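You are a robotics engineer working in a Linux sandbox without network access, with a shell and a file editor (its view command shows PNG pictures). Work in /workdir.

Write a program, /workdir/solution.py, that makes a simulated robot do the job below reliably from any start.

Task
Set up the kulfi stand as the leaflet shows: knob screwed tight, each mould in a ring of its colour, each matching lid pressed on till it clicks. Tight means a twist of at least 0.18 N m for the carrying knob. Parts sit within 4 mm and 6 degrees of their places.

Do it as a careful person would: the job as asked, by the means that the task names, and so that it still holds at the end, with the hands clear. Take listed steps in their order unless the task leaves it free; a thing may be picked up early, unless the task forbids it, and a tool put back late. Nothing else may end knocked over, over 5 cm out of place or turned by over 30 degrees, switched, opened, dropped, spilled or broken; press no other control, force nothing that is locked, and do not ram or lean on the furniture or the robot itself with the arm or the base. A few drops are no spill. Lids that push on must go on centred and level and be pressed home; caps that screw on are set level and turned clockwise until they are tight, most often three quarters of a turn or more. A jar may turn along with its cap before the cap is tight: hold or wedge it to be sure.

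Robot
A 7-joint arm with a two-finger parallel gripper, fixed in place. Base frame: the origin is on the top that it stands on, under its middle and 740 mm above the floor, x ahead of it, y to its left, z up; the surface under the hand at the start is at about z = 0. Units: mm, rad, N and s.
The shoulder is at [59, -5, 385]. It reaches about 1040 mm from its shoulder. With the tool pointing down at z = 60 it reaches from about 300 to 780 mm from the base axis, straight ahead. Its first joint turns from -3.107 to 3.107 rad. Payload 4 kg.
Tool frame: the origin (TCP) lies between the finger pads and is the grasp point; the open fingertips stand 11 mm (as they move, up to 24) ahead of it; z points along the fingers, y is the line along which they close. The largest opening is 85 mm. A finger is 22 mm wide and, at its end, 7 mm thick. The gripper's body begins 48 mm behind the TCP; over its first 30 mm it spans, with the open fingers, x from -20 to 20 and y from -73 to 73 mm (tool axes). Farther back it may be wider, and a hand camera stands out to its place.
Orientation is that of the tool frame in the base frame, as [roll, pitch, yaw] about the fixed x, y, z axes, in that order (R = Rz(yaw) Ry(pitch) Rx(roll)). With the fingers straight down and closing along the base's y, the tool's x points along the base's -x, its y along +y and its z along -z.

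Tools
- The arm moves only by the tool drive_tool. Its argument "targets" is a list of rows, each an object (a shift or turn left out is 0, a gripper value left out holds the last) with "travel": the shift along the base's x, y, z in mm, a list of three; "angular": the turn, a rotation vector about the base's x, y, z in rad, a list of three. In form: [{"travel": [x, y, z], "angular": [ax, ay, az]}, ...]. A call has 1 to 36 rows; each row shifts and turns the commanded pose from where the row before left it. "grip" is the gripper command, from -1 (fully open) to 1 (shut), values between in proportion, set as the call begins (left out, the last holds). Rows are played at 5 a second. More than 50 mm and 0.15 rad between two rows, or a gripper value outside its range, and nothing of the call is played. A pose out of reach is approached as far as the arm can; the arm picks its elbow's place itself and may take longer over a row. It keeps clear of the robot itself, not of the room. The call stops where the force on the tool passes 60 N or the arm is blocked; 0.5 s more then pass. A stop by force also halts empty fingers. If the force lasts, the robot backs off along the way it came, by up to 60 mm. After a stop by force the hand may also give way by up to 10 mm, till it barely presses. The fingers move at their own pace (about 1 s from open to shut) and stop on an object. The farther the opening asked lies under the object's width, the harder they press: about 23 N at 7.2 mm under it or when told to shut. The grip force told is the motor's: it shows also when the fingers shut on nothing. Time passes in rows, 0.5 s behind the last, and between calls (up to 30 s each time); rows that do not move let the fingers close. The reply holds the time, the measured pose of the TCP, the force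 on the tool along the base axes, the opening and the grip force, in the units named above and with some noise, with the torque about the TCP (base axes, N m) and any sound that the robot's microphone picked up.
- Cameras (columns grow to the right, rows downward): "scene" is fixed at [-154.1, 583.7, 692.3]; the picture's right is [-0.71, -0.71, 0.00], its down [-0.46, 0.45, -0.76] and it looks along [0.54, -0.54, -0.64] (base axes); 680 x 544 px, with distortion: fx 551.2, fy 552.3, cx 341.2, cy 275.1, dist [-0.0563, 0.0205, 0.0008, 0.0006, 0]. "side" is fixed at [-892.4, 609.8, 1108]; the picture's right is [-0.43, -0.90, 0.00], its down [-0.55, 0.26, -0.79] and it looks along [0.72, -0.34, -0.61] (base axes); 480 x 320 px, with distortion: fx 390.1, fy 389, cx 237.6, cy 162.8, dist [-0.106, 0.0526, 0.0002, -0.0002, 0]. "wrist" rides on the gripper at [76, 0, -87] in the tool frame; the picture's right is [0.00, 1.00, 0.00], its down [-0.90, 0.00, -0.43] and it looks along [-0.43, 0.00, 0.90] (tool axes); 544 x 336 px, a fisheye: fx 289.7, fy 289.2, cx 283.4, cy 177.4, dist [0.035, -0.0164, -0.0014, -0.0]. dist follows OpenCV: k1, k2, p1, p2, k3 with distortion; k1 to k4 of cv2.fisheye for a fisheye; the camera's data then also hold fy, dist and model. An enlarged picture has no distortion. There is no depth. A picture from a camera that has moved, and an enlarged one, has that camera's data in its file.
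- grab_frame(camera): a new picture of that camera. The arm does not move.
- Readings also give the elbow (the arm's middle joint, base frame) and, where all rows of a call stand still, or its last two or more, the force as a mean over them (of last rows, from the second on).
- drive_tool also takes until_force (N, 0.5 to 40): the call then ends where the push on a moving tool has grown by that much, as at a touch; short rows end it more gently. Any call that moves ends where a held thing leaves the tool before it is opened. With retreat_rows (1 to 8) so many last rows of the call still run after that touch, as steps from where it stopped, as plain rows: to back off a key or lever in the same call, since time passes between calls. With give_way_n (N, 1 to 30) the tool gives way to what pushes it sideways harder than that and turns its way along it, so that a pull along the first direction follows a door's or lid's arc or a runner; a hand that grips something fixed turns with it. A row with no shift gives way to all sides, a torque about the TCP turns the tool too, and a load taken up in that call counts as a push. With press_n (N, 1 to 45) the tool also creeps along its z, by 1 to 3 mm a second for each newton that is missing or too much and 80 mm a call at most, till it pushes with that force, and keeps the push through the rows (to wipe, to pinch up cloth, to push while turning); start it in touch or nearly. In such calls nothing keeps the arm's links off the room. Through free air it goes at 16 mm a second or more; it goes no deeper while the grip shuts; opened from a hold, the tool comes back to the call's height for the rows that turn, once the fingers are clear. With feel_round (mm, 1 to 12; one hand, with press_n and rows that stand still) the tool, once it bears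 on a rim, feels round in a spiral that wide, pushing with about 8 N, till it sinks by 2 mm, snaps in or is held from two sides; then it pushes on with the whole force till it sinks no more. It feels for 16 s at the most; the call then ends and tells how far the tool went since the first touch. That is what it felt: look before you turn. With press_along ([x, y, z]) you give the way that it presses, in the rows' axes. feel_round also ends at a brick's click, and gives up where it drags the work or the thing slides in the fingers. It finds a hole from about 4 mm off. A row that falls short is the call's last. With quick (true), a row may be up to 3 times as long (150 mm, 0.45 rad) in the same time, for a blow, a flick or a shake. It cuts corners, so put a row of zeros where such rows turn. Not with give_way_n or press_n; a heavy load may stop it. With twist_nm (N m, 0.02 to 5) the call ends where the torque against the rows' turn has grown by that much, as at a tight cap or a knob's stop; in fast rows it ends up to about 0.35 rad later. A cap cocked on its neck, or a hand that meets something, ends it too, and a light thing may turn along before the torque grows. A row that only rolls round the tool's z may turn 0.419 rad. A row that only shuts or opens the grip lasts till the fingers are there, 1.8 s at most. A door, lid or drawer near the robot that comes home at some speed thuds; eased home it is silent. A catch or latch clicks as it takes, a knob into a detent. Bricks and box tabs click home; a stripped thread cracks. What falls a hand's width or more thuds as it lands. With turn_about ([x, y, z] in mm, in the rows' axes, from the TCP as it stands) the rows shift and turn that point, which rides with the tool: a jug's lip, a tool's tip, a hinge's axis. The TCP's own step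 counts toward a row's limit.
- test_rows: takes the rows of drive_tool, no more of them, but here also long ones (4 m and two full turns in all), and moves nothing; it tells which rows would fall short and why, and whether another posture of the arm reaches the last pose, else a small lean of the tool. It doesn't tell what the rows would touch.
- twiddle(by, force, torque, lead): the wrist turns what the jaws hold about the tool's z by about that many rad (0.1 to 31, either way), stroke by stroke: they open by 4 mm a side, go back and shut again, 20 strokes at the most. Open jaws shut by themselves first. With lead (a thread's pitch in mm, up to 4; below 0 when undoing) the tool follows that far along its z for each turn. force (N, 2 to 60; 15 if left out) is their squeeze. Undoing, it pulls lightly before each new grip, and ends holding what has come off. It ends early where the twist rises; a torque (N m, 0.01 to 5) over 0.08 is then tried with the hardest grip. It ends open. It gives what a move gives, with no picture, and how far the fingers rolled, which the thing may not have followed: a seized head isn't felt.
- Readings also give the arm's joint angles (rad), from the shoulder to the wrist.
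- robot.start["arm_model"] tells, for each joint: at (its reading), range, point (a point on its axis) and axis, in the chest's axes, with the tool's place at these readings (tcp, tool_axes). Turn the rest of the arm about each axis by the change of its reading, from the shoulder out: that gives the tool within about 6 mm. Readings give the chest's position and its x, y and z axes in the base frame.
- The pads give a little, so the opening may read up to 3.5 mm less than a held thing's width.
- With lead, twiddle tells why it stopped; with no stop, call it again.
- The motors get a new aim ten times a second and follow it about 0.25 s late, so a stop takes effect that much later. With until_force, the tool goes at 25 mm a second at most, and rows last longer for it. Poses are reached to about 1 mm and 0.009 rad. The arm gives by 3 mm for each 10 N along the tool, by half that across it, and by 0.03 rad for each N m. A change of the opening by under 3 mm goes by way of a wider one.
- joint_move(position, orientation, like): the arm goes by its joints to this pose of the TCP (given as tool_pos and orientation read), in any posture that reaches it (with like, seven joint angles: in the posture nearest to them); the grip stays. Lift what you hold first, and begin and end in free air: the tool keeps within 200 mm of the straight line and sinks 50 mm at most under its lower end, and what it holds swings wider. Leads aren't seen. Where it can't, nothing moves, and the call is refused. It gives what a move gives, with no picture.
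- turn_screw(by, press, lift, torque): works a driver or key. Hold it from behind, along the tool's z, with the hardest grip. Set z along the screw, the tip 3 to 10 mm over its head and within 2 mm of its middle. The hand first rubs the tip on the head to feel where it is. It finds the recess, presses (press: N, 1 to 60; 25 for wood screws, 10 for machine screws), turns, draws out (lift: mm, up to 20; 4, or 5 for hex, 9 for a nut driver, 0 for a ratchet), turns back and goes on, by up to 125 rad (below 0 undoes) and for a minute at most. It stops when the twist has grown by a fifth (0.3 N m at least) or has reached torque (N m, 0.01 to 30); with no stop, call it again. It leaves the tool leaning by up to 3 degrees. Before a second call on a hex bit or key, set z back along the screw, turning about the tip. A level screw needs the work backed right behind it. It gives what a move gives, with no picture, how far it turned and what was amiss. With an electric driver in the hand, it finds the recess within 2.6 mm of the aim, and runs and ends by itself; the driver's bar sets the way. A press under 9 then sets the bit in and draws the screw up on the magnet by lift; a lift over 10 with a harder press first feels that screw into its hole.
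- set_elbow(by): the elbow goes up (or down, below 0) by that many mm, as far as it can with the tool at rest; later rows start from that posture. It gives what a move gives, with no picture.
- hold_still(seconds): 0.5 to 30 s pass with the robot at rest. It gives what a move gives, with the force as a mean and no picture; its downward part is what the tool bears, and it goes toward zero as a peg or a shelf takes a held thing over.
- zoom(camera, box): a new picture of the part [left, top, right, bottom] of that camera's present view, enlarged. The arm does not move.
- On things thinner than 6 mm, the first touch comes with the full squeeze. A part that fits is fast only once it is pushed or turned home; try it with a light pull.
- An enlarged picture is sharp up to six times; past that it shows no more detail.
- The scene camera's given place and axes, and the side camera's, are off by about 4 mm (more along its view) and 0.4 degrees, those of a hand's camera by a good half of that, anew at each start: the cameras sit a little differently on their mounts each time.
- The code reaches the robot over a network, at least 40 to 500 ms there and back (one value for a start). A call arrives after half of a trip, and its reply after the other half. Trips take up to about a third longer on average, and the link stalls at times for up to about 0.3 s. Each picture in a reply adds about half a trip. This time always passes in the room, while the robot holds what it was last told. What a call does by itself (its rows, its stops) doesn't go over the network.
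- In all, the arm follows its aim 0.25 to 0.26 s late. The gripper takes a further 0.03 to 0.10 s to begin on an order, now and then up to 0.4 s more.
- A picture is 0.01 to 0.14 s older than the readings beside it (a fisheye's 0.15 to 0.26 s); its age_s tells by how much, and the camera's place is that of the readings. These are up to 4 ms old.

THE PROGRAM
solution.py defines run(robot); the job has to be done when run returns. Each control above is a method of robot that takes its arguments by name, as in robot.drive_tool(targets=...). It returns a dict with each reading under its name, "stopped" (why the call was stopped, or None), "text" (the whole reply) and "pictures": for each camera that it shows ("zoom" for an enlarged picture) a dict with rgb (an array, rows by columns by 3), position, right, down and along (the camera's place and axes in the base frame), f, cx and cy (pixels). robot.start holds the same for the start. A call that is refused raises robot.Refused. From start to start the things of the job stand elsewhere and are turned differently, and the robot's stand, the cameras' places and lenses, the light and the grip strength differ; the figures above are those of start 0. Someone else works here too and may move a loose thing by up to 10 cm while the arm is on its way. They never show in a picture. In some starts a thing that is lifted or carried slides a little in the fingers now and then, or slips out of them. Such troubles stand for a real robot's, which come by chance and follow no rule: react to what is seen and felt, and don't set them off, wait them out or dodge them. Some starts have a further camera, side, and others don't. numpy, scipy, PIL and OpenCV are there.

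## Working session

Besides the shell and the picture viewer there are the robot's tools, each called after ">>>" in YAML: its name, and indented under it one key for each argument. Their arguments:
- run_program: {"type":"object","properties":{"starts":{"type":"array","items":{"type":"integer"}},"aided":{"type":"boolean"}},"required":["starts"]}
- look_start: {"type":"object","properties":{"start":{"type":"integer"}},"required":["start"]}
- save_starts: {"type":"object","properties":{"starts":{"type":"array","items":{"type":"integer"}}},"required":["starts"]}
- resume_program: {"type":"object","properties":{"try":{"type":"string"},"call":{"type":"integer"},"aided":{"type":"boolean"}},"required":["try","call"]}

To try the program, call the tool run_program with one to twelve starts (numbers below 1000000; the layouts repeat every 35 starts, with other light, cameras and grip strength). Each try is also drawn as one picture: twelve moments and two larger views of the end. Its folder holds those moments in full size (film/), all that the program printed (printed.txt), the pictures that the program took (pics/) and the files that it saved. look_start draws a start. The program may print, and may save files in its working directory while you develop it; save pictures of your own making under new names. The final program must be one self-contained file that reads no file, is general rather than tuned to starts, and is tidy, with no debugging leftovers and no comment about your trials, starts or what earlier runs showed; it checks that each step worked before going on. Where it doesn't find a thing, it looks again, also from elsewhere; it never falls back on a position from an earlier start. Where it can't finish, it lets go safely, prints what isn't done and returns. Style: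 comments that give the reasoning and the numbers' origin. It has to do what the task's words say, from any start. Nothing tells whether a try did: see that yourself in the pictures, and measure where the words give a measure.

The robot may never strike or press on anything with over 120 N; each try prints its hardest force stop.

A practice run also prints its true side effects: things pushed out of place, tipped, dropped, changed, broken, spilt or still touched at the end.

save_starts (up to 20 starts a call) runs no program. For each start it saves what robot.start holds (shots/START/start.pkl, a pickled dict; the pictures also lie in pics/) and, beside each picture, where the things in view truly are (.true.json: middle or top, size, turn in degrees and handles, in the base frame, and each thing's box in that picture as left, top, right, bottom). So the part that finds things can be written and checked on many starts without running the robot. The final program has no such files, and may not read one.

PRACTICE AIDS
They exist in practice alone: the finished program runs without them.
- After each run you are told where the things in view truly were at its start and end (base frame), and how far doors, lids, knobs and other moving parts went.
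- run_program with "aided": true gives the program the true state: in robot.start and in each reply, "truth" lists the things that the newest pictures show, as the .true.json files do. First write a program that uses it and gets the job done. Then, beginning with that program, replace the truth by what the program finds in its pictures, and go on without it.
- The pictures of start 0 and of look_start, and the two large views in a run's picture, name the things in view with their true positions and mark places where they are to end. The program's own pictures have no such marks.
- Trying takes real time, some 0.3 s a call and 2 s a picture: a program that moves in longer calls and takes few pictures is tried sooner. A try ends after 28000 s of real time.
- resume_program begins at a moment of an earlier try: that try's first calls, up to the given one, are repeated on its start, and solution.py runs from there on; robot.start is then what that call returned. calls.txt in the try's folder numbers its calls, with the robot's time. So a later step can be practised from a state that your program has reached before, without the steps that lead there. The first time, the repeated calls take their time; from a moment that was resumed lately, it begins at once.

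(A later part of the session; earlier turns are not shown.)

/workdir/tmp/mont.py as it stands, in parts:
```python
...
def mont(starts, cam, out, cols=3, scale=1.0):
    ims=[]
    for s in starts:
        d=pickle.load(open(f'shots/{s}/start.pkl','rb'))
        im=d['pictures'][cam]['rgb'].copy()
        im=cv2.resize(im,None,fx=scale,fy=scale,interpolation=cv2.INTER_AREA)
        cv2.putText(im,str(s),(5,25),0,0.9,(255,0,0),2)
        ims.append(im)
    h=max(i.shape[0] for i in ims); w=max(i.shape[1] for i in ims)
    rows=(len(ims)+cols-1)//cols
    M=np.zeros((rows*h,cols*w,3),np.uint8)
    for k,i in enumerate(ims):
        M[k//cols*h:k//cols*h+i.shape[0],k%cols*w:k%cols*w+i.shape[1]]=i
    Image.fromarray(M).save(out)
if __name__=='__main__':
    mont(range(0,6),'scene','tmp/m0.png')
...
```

View /workdir/tmp/m1.png

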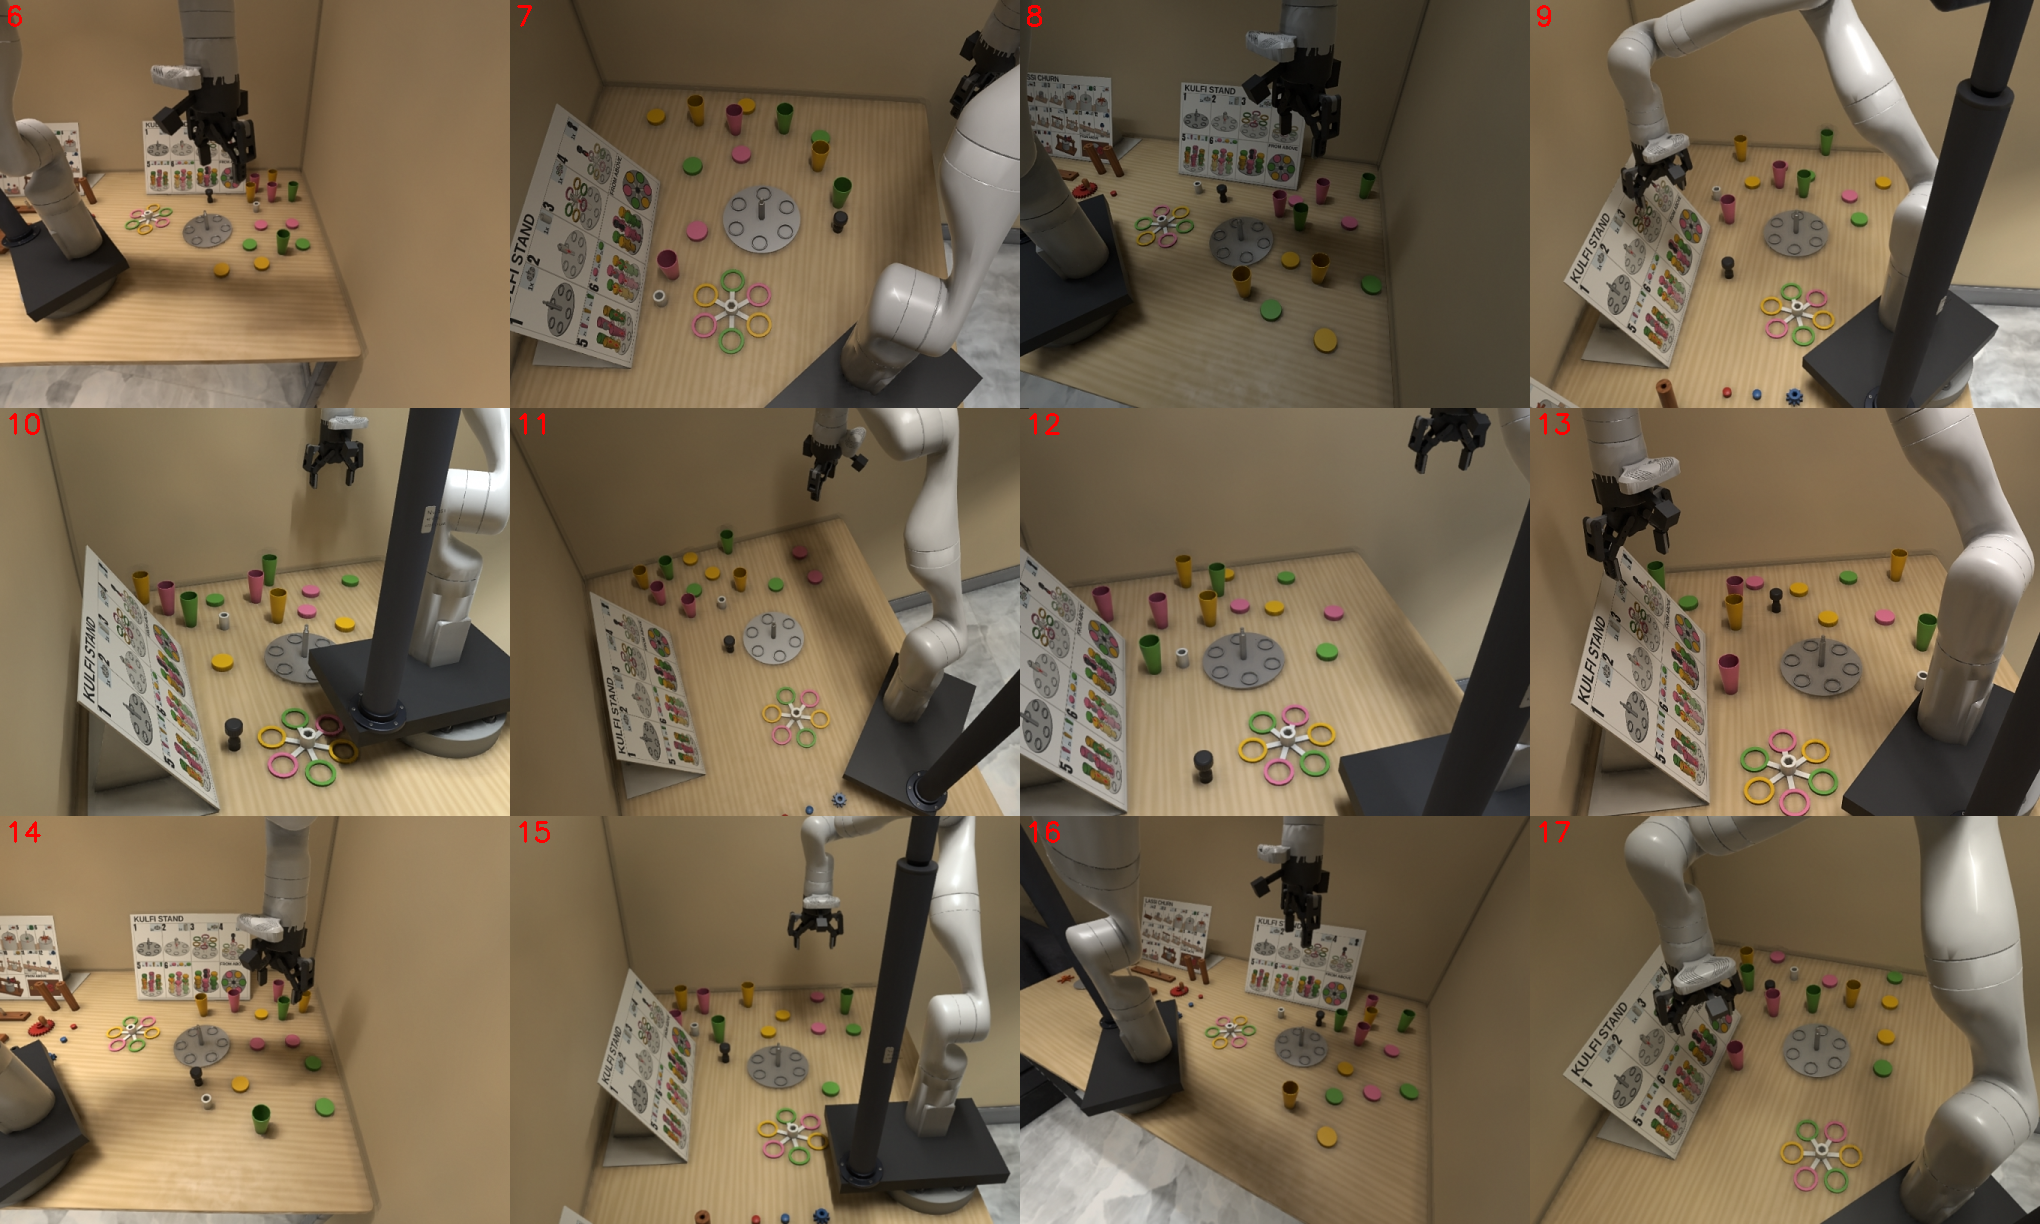

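View /workdir/tmp/m2.png

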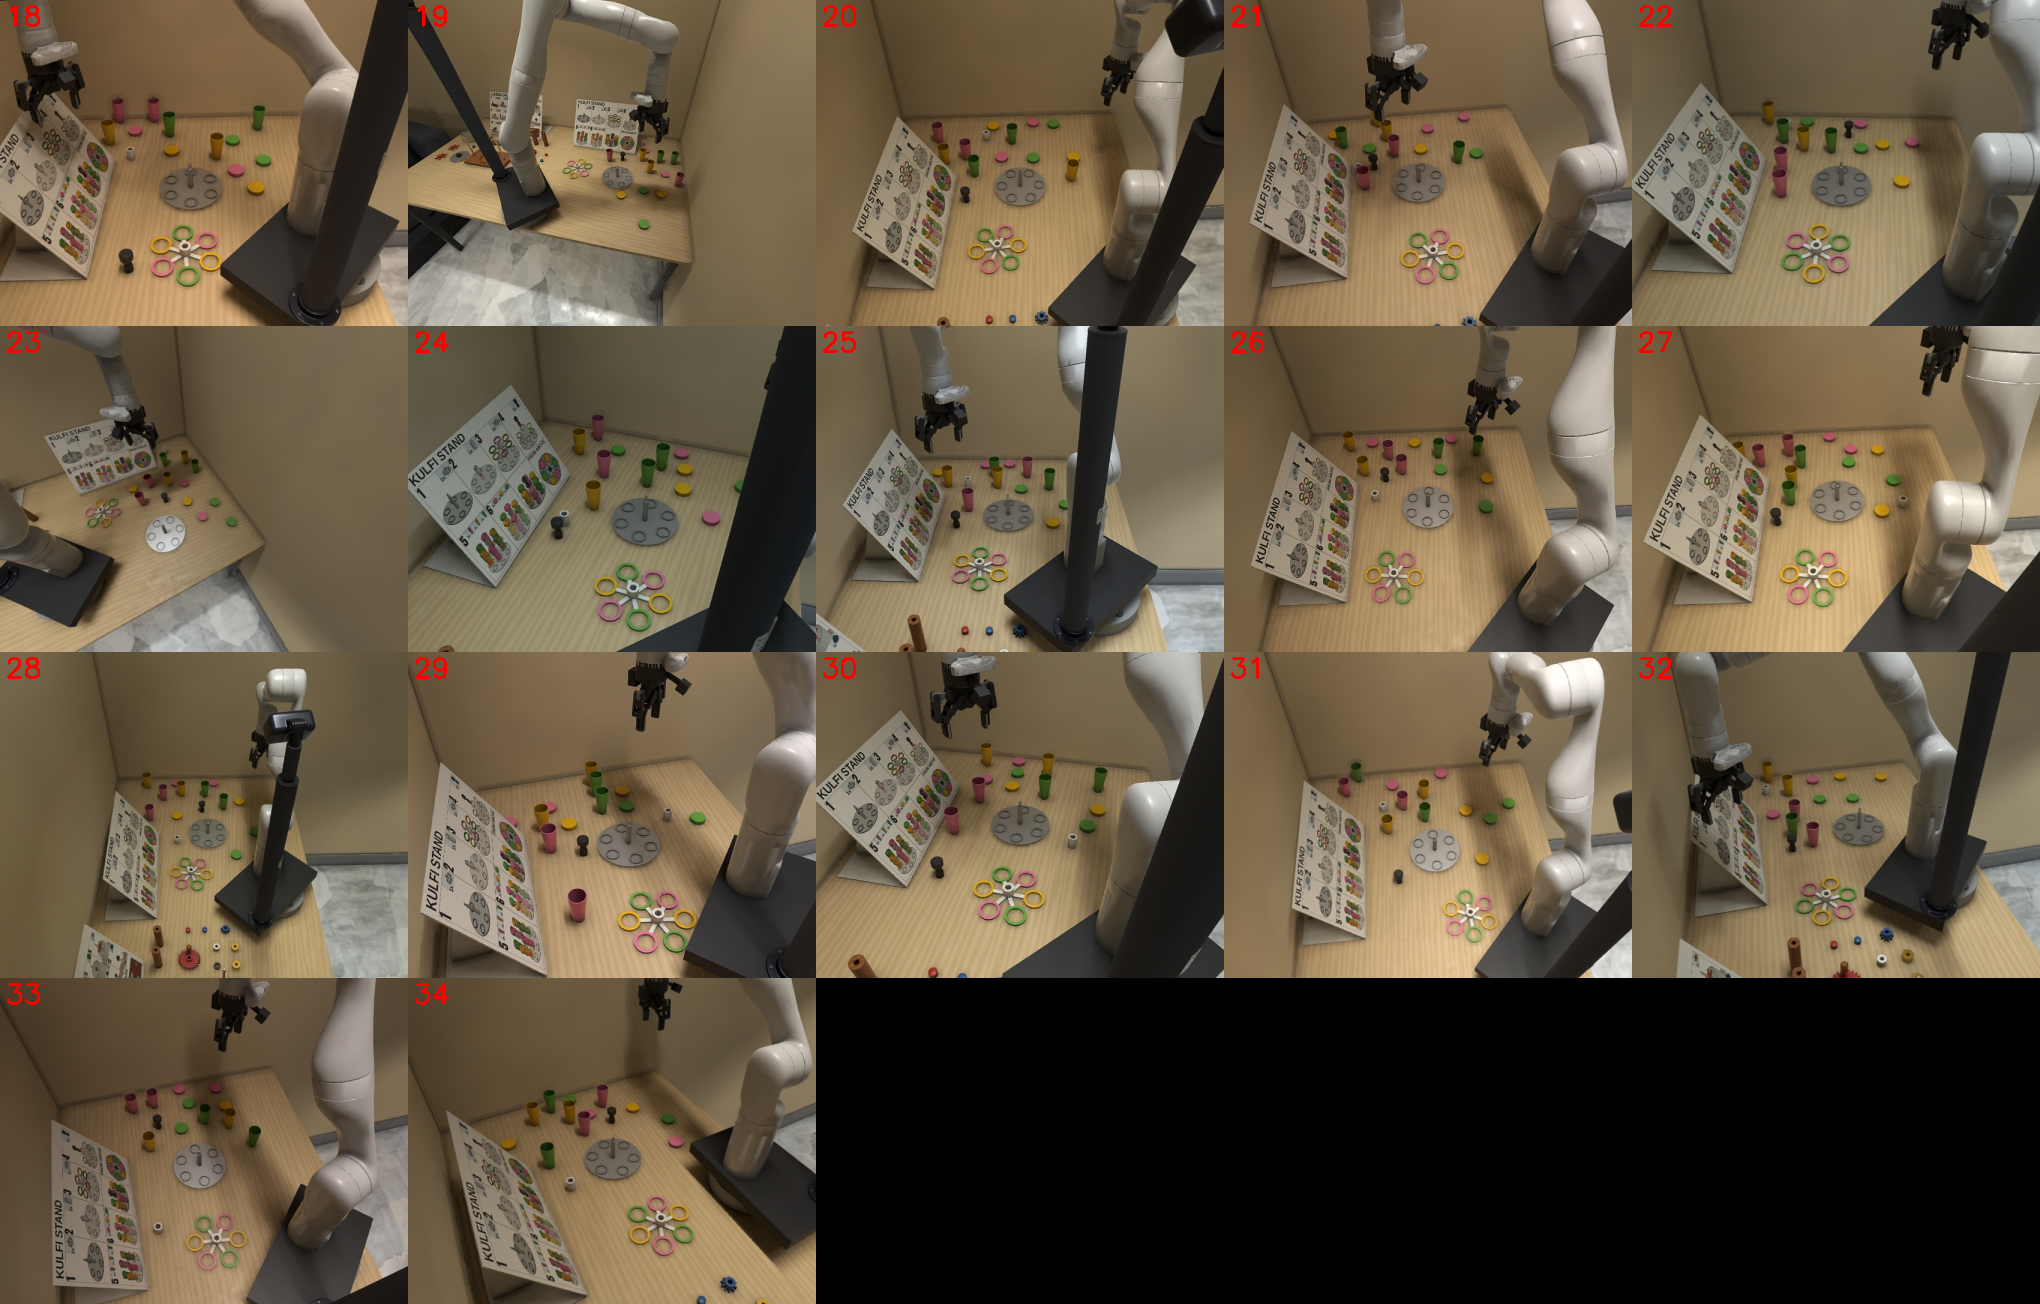

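```bash
cd /workdir; cat > solution.py <<'EOF'
import numpy as np, pickle
from scipy.spatial.transform import Rotation as Rot
def pose(r): return np.array(r['tool_pos'],float), Rot.from_euler('xyz',r['orientation']).as_matrix()
def down(yaw): return Rot.from_euler('xyz',[np.pi,0,np.pi+yaw]).as_matrix()
def run(robot):
    last=robot.start
    def go(p,R,grip=None):
        nonlocal last
        p0,R0=pose(last)
        d=np.array(p)-p0; w=Rot.from_matrix(R@R0.T).as_rotvec()
        n=int(max(1,np.ceil(np.linalg.norm(d)/40),np.ceil(np.linalg.norm(w)/0.13)))
        kw={} if grip is None else {'grip':grip}
        last=robot.drive_tool(targets=[{'travel':list(d/n),'angular':list(w/n)}]*n,**kw)
        print('go',np.round(p),'->',last['text'].replace('\n',' | '), list(last['pictures']), list(last))
    T=last['truth']
    print(type(T), T if not isinstance(T,(list,)) else T[:2])
    saved=[]
    def z(cam,box):
        r=robot.zoom(camera=cam,box=box); p=r['pictures']['zoom']
        print({k:(v if k!='rgb' else v.shape) for k,v in p.items()}, list(r), r['text'])
    go([400,150,330],down(np.pi/4))
    r=robot.grab_frame(camera='wrist'); print(list(r), r['text'])
    go([430,230,330],Rot.from_rotvec(0.35*np.array([1,-1,0])/2**.5).as_matrix()@down(np.pi/4))
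    robot.grab_frame(camera='wrist')
    z('wrist',[100,0,460,230])
    z('wrist',[100,0,280,115]);z('wrist',[280,0,460,115]);z('wrist',[100,115,280,230]);z('wrist',[280,115,460,230])
    go([450,0,330],down(0))
    z('scene',[285,235,405,350])
    z('scene',[300,370,430,480])
    z('scene',[190,370,270,440])
EOF
```

```text
(no output)
```

>>> run_program:
  starts: [0]
  aided: true

```text
start 0: the program ran to its end; ended at 8 s after 13 calls; force stops 0; side effects: none; picture: runs/003_start0/film.png
truly, at the start (base frame, mm): kulfi stand middle [361.0, 56.0, 44.0], turned -45.0 degrees; spacer tube middle [523.0, 41.0, 18.0], turned 34.0 degrees; ring rack middle [166.0, 212.0, 15.0], turned -24.0 degrees; kulfi mould middle [363.0, -128.0, 40.0], turned 169.0 degrees; kulfi mould middle [611.0, 68.0, 40.0], turned -64.0 degrees; kulfi mould middle [677.0, 148.0, 40.0], turned -36.0 degrees; kulfi mould middle [742.0, 112.0, 40.0], turned -164.0 degrees; kulfi mould middle [723.0, -75.0, 40.0], turned 180.0 degrees; kulfi mould middle [589.0, -16.0, 40.0], turned -132.0 degrees; carrying knob middle [315.0, 351.0, 29.0], turned 73.0 degrees; mould lid middle [450.0, -54.0, 7.0], turned -62.0 degrees; mould lid middle [517.0, -104.0, 7.0], turned 72.0 degrees; mould lid middle [564.0, -180.0, 7.0], turned 92.0 degrees; mould lid middle [373.0, -276.0, 7.0], turned -172.0 degrees; mould lid middle [202.0, -25.0, 7.0], turned 175.0 degrees; mould lid middle [455.0, 192.0, 7.0], turned -15.0 degrees
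truly, at the end (base frame, mm): kulfi stand middle [361.0, 56.0, 44.0], turned -45.0 degrees; spacer tube middle [523.0, 41.0, 18.0], turned 34.0 degrees; ring rack middle [166.0, 212.0, 15.0], turned -24.0 degrees; kulfi mould middle [363.0, -128.0, 40.0], turned 169.0 degrees; kulfi mould middle [611.0, 68.0, 40.0], turned -64.0 degrees; kulfi mould middle [677.0, 148.0, 40.0], turned -36.0 degrees; kulfi mould middle [742.0, 112.0, 40.0], turned -164.0 degrees; kulfi mould middle [723.0, -75.0, 40.0], turned 180.0 degrees; kulfi mould middle [589.0, -16.0, 40.0], turned -132.0 degrees; carrying knob middle [315.0, 351.0, 29.0], turned 73.0 degrees; mould lid middle [450.0, -54.0, 7.0], turned -62.0 degrees; mould lid middle [517.0, -104.0, 7.0], turned 72.0 degrees; mould lid middle [564.0, -180.0, 7.0], turned 92.0 degrees; mould lid middle [373.0, -276.0, 7.0], turned -172.0 degrees; mould lid middle [202.0, -25.0, 7.0], turned 175.0 degrees; mould lid middle [455.0, 192.0, 7.0], turned -15.0 degrees
5026,  0.5069, -0.7003]), 'f': 751.2, 'cx': 552.5, 'cy': 286.9, 'age_s': 0.241, 'rgb': (544, 544, 3)} ['stopped', 'text', '2.59 times; it has an f, cx and cy of its own', 'truth', 'pictures'] 2.59 times; it has an f, cx and cy of its own
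{'position': array([359.3, 160. , 386.9]), 'right': array([-0.7087,  0.7055,  0.0019]), 'down': array([0.495 , 0.4953, 0.7139]), 'along': array([ 0.5027,  0.5069, -0.7003]), 'f': 762.9, 'cx': 9.0, 'cy': 287.0, 'age_s': 0.221, 'rgb': (544, 544, 3)} ['stopped', 'text', '2.63 times; it has an f, cx and cy of its own', 'truth', 'pictures'] 2.63 times; it has an f, cx and cy of its own
go [450   0 330] -> time: 7.3 | tool_pos: [449.1, -1.1, 328.2] | orientation: [3.141, -0.002, 3.14] | force: [0.7, -0.7, -0.3] | wrist_torque: [0.03, -0.03, -0.04] | opening: 85.1 | finger_force: 0.0 | joint angles: [-0.819, 0.571, -1.239, 1.775, 0.574, 1.222, 2.559] | elbow: [204.6, -166.8, 741.2] | joints allow a turn about the tool's z of: [6.283, -1.047] | chest position: [0.2, 0.0, 384.7] | chest axes: [[1.0, 0.0, 0.0], [0.0, 1.0, 0.0], [0.0, 0.0, 1.0]] [] ['stopped', 'text', 'time', 'tool_pos', 'orientation', 'force', 'wrist_torque', 'opening', 'finger_force', 'joint angles', 'elbow', "joints allow a turn about the tool's z of", 'chest position', 'chest axes', 'truth', 'pictures']
{'position': array([-154.1,  583.7,  692.3]), 'right': array([-0.7054, -0.7088,  0.    ]), 'down': array([-0.4568,  0.4546, -0.7647]), 'along': array([ 0.542 , -0.5394, -0.6444]), 'f': 2615.4, 'cx': 322.0, 'cy': 189.9, 'age_s': 0.053, 'rgb': (545, 680, 3)} ['stopped', 'text', '4.74 times; it has an f, cx and cy of its own', 'truth', 'pictures'] 4.74 times; it has an f, cx and cy of its own
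{'position': array([-154.1,  583.7,  692.3]), 'right': array([-0.7054, -0.7088,  0.    ]), 'down': array([-0.4568,  0.4546, -0.7647]), 'along': array([ 0.542 , -0.5394, -0.6444]), 'f': 2701.9, 'cx': 222.5, 'cy': -465.1, 'age_s': 0.046, 'rgb': (545, 680, 3)} ['stopped', 'text', '4.90 times; it has an f, cx and cy of its own', 'truth', 'pictures'] 4.90 times; it has an f, cx and cy of its own
{'position': array([-154.1,  583.7,  692.3]), 'right': array([-0.7054, -0.7088,  0.    ]), 'down': array([-0.4568,  0.4546, -0.7647]), 'along': array([ 0.542 , -0.5394, -0.6444]), 'f': 4235.8, 'cx': 1200.6, 'cy': -729.7, 'age_s': 0.049, 'rgb': (545, 680, 3)} ['stopped', 'text', '7.68 times; it has an f, cx and cy of its own', 'truth', 'pictures'] 7.68 times; it has an f, cx and cy of its own
```

```bash
cd /workdir; ls runs/003_start0 runs/003_start0/*/; cat runs/003_start0/calls.txt; head -c 5000 runs/003_start0/printed.txt
```

```text
runs/003_start0:
calls.txt
film
film.png
pics
printed.txt
solution.py

runs/003_start0/film/:
00_0s.png
01_0s.png
02_0s.png
03_5s.png
04_5s.png
05_5s.png
06_5s.png
07_5s.png
08_5s.png
09_8s.png
10_8s.png
11_8s.png

runs/003_start0/pics/:
000_scene.json
000_scene.png
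000_side.json
000_side.png
000_wrist.json
000_wrist.png
002_wrist.json
002_wrist.png
004_wrist.json
004_wrist.png
005_zoom.json
005_zoom.png
006_zoom.json
006_zoom.png
007_zoom.json
007_zoom.png
008_zoom.json
008_zoom.png
009_zoom.json
009_zoom.png
012_zoom.json
012_zoom.png
013_zoom.json
013_zoom.png
014_zoom.json
014_zoom.png
1 2.2 s drive_tool
2 2.3 s grab_frame
3 3.9 s drive_tool
4 4.2 s grab_frame
5 4.4 s zoom
6 4.6 s zoom
7 4.7 s zoom
8 4.9 s zoom
9 5.1 s zoom
10 7.3 s drive_tool
11 7.4 s zoom
12 7.6 s zoom
13 7.7 s zoom
<class 'list'> [{'name': 'kulfi stand', 'centre': [361.0, 56.0, 44.0], 'size': [169.0, 170.0, 87.0], 'yaw': -45.0, 'tilt': 0, 'foot_top_z': [0.0, 87.0]}, {'name': 'spacer tube', 'centre': [523.0, 41.0, 18.0], 'size': [24.0, 24.0, 36.0], 'yaw': 34.0, 'tilt': 0, 'foot_top_z': [0.0, 36.0]}]
go [400 150 330] -> time: 2.2 | tool_pos: [398.7, 147.9, 331.1] | orientation: [3.14, 0.0, -2.356] | force: [0.9, -0.4, 0.0] | wrist_torque: [0.02, 0.01, 0.03] | opening: 85.1 | finger_force: 0.1 | joint angles: [-0.463, 0.536, -1.285, 1.826, 0.552, 1.206, 2.932] | elbow: [243.4, -100.7, 744.9] | joints allow a turn about the tool's z of: [6.283, -0.873] | chest position: [0.2, 0.0, 384.7] | chest axes: [[1.0, 0.0, 0.0], [0.0, 1.0, 0.0], [0.0, 0.0, 1.0]] [] ['stopped', 'text', 'time', 'tool_pos', 'orientation', 'force', 'wrist_torque', 'opening', 'finger_force', 'joint angles', 'elbow', "joints allow a turn about the tool's z of", 'chest position', 'chest axes', 'truth', 'pictures']
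['stopped', 'text', 'taken', 'truth', 'pictures'] taken
go [430 230 330] -> time: 3.9 | tool_pos: [430.9, 231.5, 331.2] | orientation: [3.141, 0.349, -2.355] | force: [0.9, 0.3, -0.4] | wrist_torque: [-0.01, 0.04, 0.02] | opening: 85.1 | finger_force: 0.0 | joint angles: [-0.489, 0.56, -1.412, 1.962, 0.78, 0.84, 2.667] | elbow: [245.5, -112.4, 745.6] | joints allow a turn about the tool's z of: [6.283, -0.698] | chest position: [0.2, 0.0, 384.7] | chest axes: [[1.0, 0.0, 0.0], [0.0, 1.0, 0.0], [0.0, 0.0, 1.0]] [] ['stopped', 'text', 'time', 'tool_pos', 'orientation', 'force', 'wrist_torque', 'opening', 'finger_force', 'joint angles', 'elbow', "joints allow a turn about the tool's z of", 'chest position', 'chest axes', 'truth', 'pictures']
{'position': array([359.2, 160. , 386.9]), 'right': array([-0.7087,  0.7055,  0.0019]), 'down': array([0.4949, 0.4953, 0.7139]), 'along': array([ 0.5027,  0.5069, -0.7003]), 'f': 329.7, 'cx': 278.8, 'cy': 372.3, 'age_s': 0.231, 'rgb': (544, 544, 3)} ['stopped', 'text', '1.14 times; it has an f, cx and cy of its own', 'truth', 'pictures'] 1.14 times; it has an f, cx and cy of its own
{'position': array([359.2, 160. , 386.9]), 'right': array([-0.7087,  0.7055,  0.0019]), 'down': array([0.495 , 0.4953, 0.7139]), 'along': array([ 0.5026,  0.5069, -0.7003]), 'f': 652.2, 'cx': 551.7, 'cy': 610.6, 'age_s': 0.234, 'rgb': (544, 544, 3)} ['stopped', 'text', '2.25 times; it has an f, cx and cy of its own', 'truth', 'pictures'] 2.25 times; it has an f, cx and cy of its own
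{'position': array([359.3, 160. , 386.9]), 'right': array([-0.7087,  0.7055,  0.0019]), 'down': array([0.495 , 0.4953, 0.7139]), 'along': array([ 0.5027,  0.5069, -0.7003]), 'f': 665.7, 'cx': 8.7, 'cy': 614.0, 'age_s': 0.238, 'rgb': (544, 544, 3)} ['stopped', 'text', '2.30 times; it has an f, cx and cy of its own', 'truth', 'pictures'] 2.30 times; it has an f, cx and cy of its own
{'position': array([359.3, 160. , 386.9]), 'right': array([-0.7087,  0.7055,  0.0019]), 'down': array([0.4949, 0.4953, 0.7139]), 'along': array([ 0.5026,  0.5069, -0.7003]), 'f': 751.2, 'cx': 552.5, 'cy': 286.9, 'age_s': 0.241, 'rgb': (544, 544, 3)} ['stopped', 'text', '2.59 times; it has an f, cx and cy of its own', 'truth', 'pictures'] 2.59 times; it has an f, cx and cy of its own
{'position': array([359.3, 160. , 386.9]), 'right': array([-0.7087,  0.7055,  0.0019]), 'down': array([0.495 , 0.4953, 0.7139]), 'along': array([ 0.5027,  0.5069, -0.7003]), 'f': 762.9, 'cx': 9.0, 'cy': 287.0, 'age_s': 0.221, 'rgb': (544, 544, 3)} ['stopped', 'text', '2.63 times; it has an f, cx and cy of its own', 'truth', 'pictures'] 2.63 times; it has an f, cx and cy of its own
go [450   0 330] -> time: 7.3 | tool_pos: [449.1, -1.1, 328.2] | orientation: [3.141, -0.002, 3.14] | force: [0.7, -0.7, -0.3] | wrist_torque: [0.03, -0.03, -0.04] | opening: 85.1 | finger_force: 0.0 | joint angles: [-0.819, 0.571, -1.239, 1.775, 0.574, 1.222, 2.559] | elbow: [204.6, -166.8, 741.2] | joints allow a turn about the tool's z of: [6.283, -1.047] | chest position: [0.2, 0.0, 384.7] | chest axes: [[1.0, 0.0, 0.0], [0.0, 1.0, 0.0], [0.0, 0.0, 1.0]] [] ['stopped', 'text', 'time', 'tool_pos', 'orientation', 'force', 'wrist_torque', 'opening', 'finger_force', 'joint angles', 'elbow', "joints allow a turn about the tool's z of", 'chest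 position', 'chest axes', 'truth', 'pictures']
{'position': array([-154.1,  583.7,  692.3]), 'right': array([-0.7054, -0.7088,  0.    ]), 'down': array([-0.4568,  0.4546, -0.7647]), 'along': array([ 0.542 , -0.5394, -0.6444]), 'f': 2615.4, 'cx': 322.0, 'cy': 189.9, 'age_s': 0.053, 'rgb': (545, 680, 3)} ['stopped', 'text', '4.74 times; it has an f, cx and cy of its own', 'truth', 'pictures'] 4.74 times; it has an f, cx and cy of its own
{'position': array([-154.1,  583.7,  692.3]), 'right': array([-0.7054, -0.7088,  0.    ]), 'down': array([-0.4568,  0.4546, -0.7647]), 'along': array([ 0.542 , -0.5394, -0.6444]), 'f': 2701.9, 'cx': 222.5, 'cy': -465.1, 'age_s': 0.046, 'rgb': (545, 680, 3
```

```bash
cd /workdir; cat > tmp/tile.py <<'EOF'
import sys, numpy as np, cv2
from PIL import Image
def tile(files,out,cols=3,scale=1.0,label=True,gain=1.0):
    ims=[]
    for f in files:
        im=np.array(Image.open(f).convert('RGB')) if isinstance(f,str) else f.copy()
        if gain!=1: im=np.clip(im*gain,0,255).astype(np.uint8)
        if scale!=1: im=cv2.resize(im,None,fx=scale,fy=scale,interpolation=cv2.INTER_AREA if scale<1 else cv2.INTER_CUBIC)
        if label and isinstance(f,str): cv2.putText(im,f.split('/')[-1][:-4],(3,14),0,0.5,(255,0,0),1)
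        ims.append(im)
    h=max(i.shape[0] for i in ims); w=max(i.shape[1] for i in ims)
    cols=min(cols,len(ims)); rows=(len(ims)+cols-1)//cols
    M=np.zeros((rows*h,cols*w,3),np.uint8)
    for k,i in enumerate(ims): M[k//cols*h:k//cols*h+i.shape[0],k%cols*w:k%cols*w+i.shape[1]]=i
    Image.fromarray(M).save(out)
if __name__=='__main__':
    tile(sys.argv[4:],sys.argv[1],int(sys.argv[2]),float(sys.argv[3]))
EOF
P=runs/003_start0/pics; python3 tmp/tile.py tmp/a.png 2 1 $P/006_zoom.png $P/007_zoom.png $P/008_zoom.png $P/009_zoom.png; python3 tmp/tile.py tmp/b.png 3 0.9 $P/012_zoom.png $P/013_zoom.png $P/014_zoom.png
```

```text
(no output)
```

View /workdir/tmp/a.png

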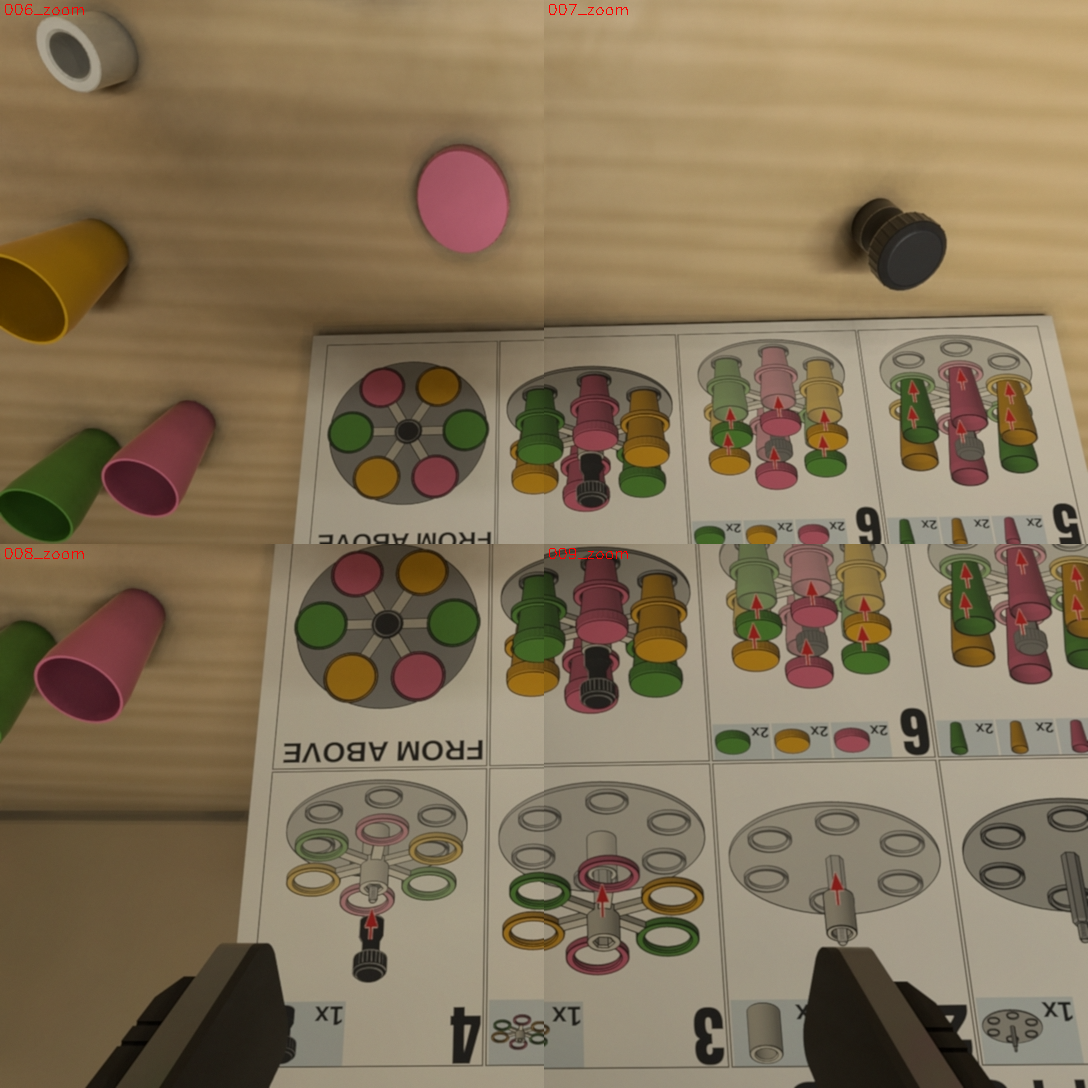

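View /workdir/tmp/b.png

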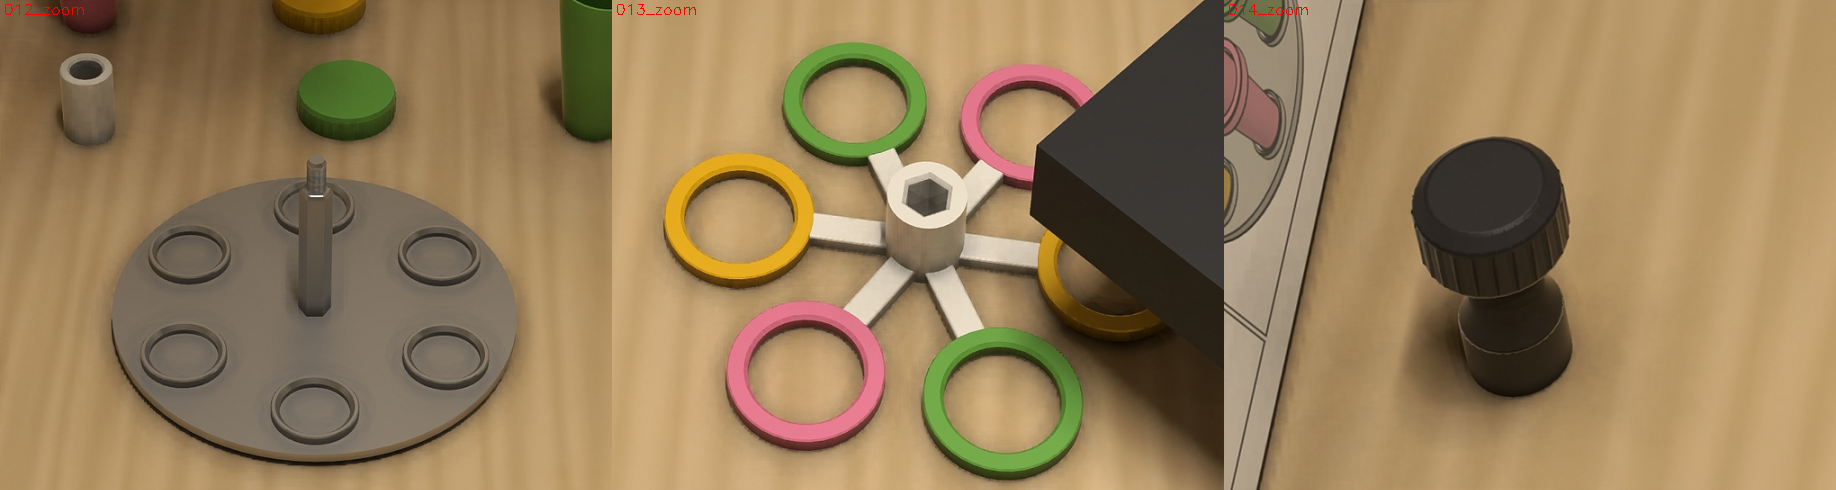

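View /workdir/runs/003_start0/film.png

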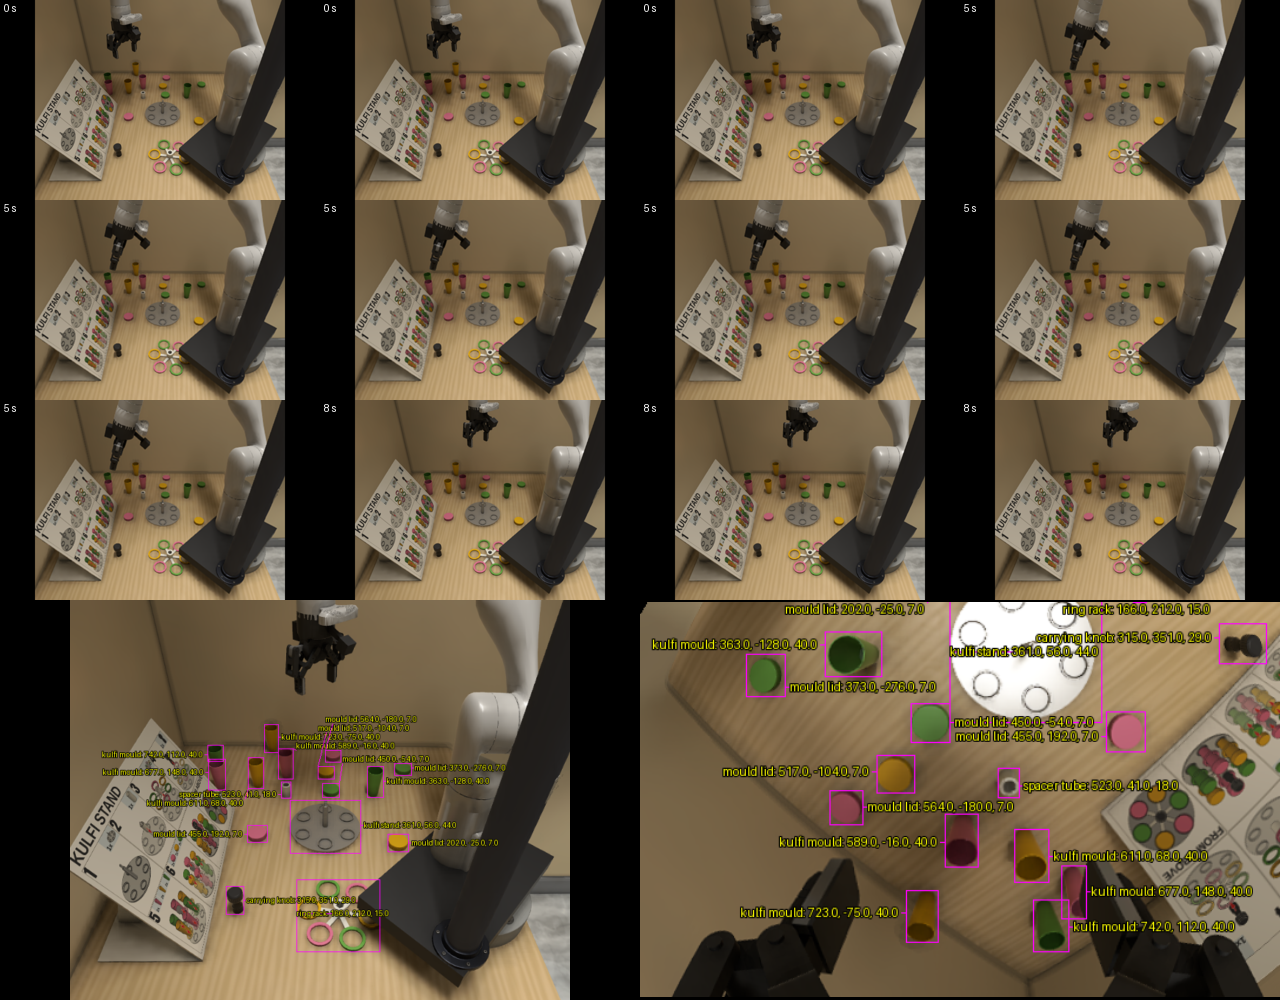

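```bash
cd /workdir; cat > tmp/geo.py <<'EOF'
import pickle, json, numpy as np, cv2
def load(s): return pickle.load(open(f'/workdir/shots/{s}/start.pkl','rb'))
def truth(s):
    th={}
    for c in ['scene','wrist','side']:
        for t in json.load(open(f'/workdir/shots/{s}/pics/000_{c}.true.json'))['things']:
            th[(t['name'],tuple(t['centre']))]=t
    return list(th.values())
def project(p,X):
    R=np.array([p['right'],p['down'],p['along']]); q=(np.asarray(X,float)-p['position'])@R.T
    x,y,z=q[...,0],q[...,1],q[...,2]
    m=p.get('model'); f=p['f']; fy=p.get('fy',f)
    if m=='fisheye':
        r=np.hypot(x,y)+1e-9; t=np.arctan2(r,z); k=p['dist']
        td=t*(1+k[0]*t**2+k[1]*t**4+k[2]*t**6+k[3]*t**8); a,b=x/r*td,y/r*td; ok=t<1.3
    else:
        zz=np.maximum(z,1e-6); a,b=x/zz,y/zz; ok=(z>1)&(a*a+b*b<2.5)
        if m=='radial':
            k1,k2,p1,p2,k3=p['dist']; r2=np.minimum(a*a+b*b,4); g=1+k1*r2+k2*r2**2+k3*r2**3
            a,b=a*g+2*p1*a*b+p2*(r2+2*a*a), b*g+p1*(r2+2*b*b)+2*p2*a*b
    return np.stack([np.where(ok,f*a+p['cx'],-1e4),np.where(ok,fy*b+p['cy'],-1e4)],-1)
def ray(p,uv):
    uv=np.asarray(uv,float).reshape(-1,1,2); K=np.array([[p['f'],0,p['cx']],[0,p.get('fy',p['f']),p['cy']],[0,0,1]])
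    m=p.get('model')
    if m=='fisheye': n=cv2.fisheye.undistortPoints(uv,K,np.array(p['dist'],float))
    else: n=cv2.undistortPoints(uv,K,np.array(p['dist'],float) if m else None)
    n=n.reshape(-1,2); d=np.c_[n,np.ones(len(n))]@np.array([p['right'],p['down'],p['along']])
    return d/np.linalg.norm(d,axis=1,keepdims=True)
def hit(p,uv,z=0):
    d=ray(p,uv); c=np.array(p['position']); return c+d*((z-c[2])/d[:,2:3])
def ortho(p,x0,x1,y0,y1,res,z=0):
    X,Y=np.meshgrid(np.arange(x1,x0,-res),np.arange(y1,y0,-res),indexing='ij')
    uv=project(p,np.stack([X,Y,np.full(X.shape,z)],-1)).astype(np.float32)
    return cv2.remap(p['rgb'],uv[...,0],uv[...,1],cv2.INTER_LINEAR)
EOF
python3 - <<'EOF'
import sys; sys.path.insert(0,'tmp')
from geo import *; from tile import tile
ims=[]
for s in [0,1,6,8,10,13,21,23,26,29,32,34]:
    d=load(s); im=ortho(d['pictures']['scene'],-200,1150,-800,800,3.2)
    for t in truth(s):
        c=t['centre']; cv2.circle(im,(int((800-c[1])/3.2),int((1150-c[0])/3.2)),int(t['size'][0]/6.4),(0,255,255),1)
    cv2.putText(im,str(s),(5,25),0,0.9,(255,0,0),2); ims.append(im)
tile(ims,'tmp/a.png',4)
EOF
```

```text
(no output)
```

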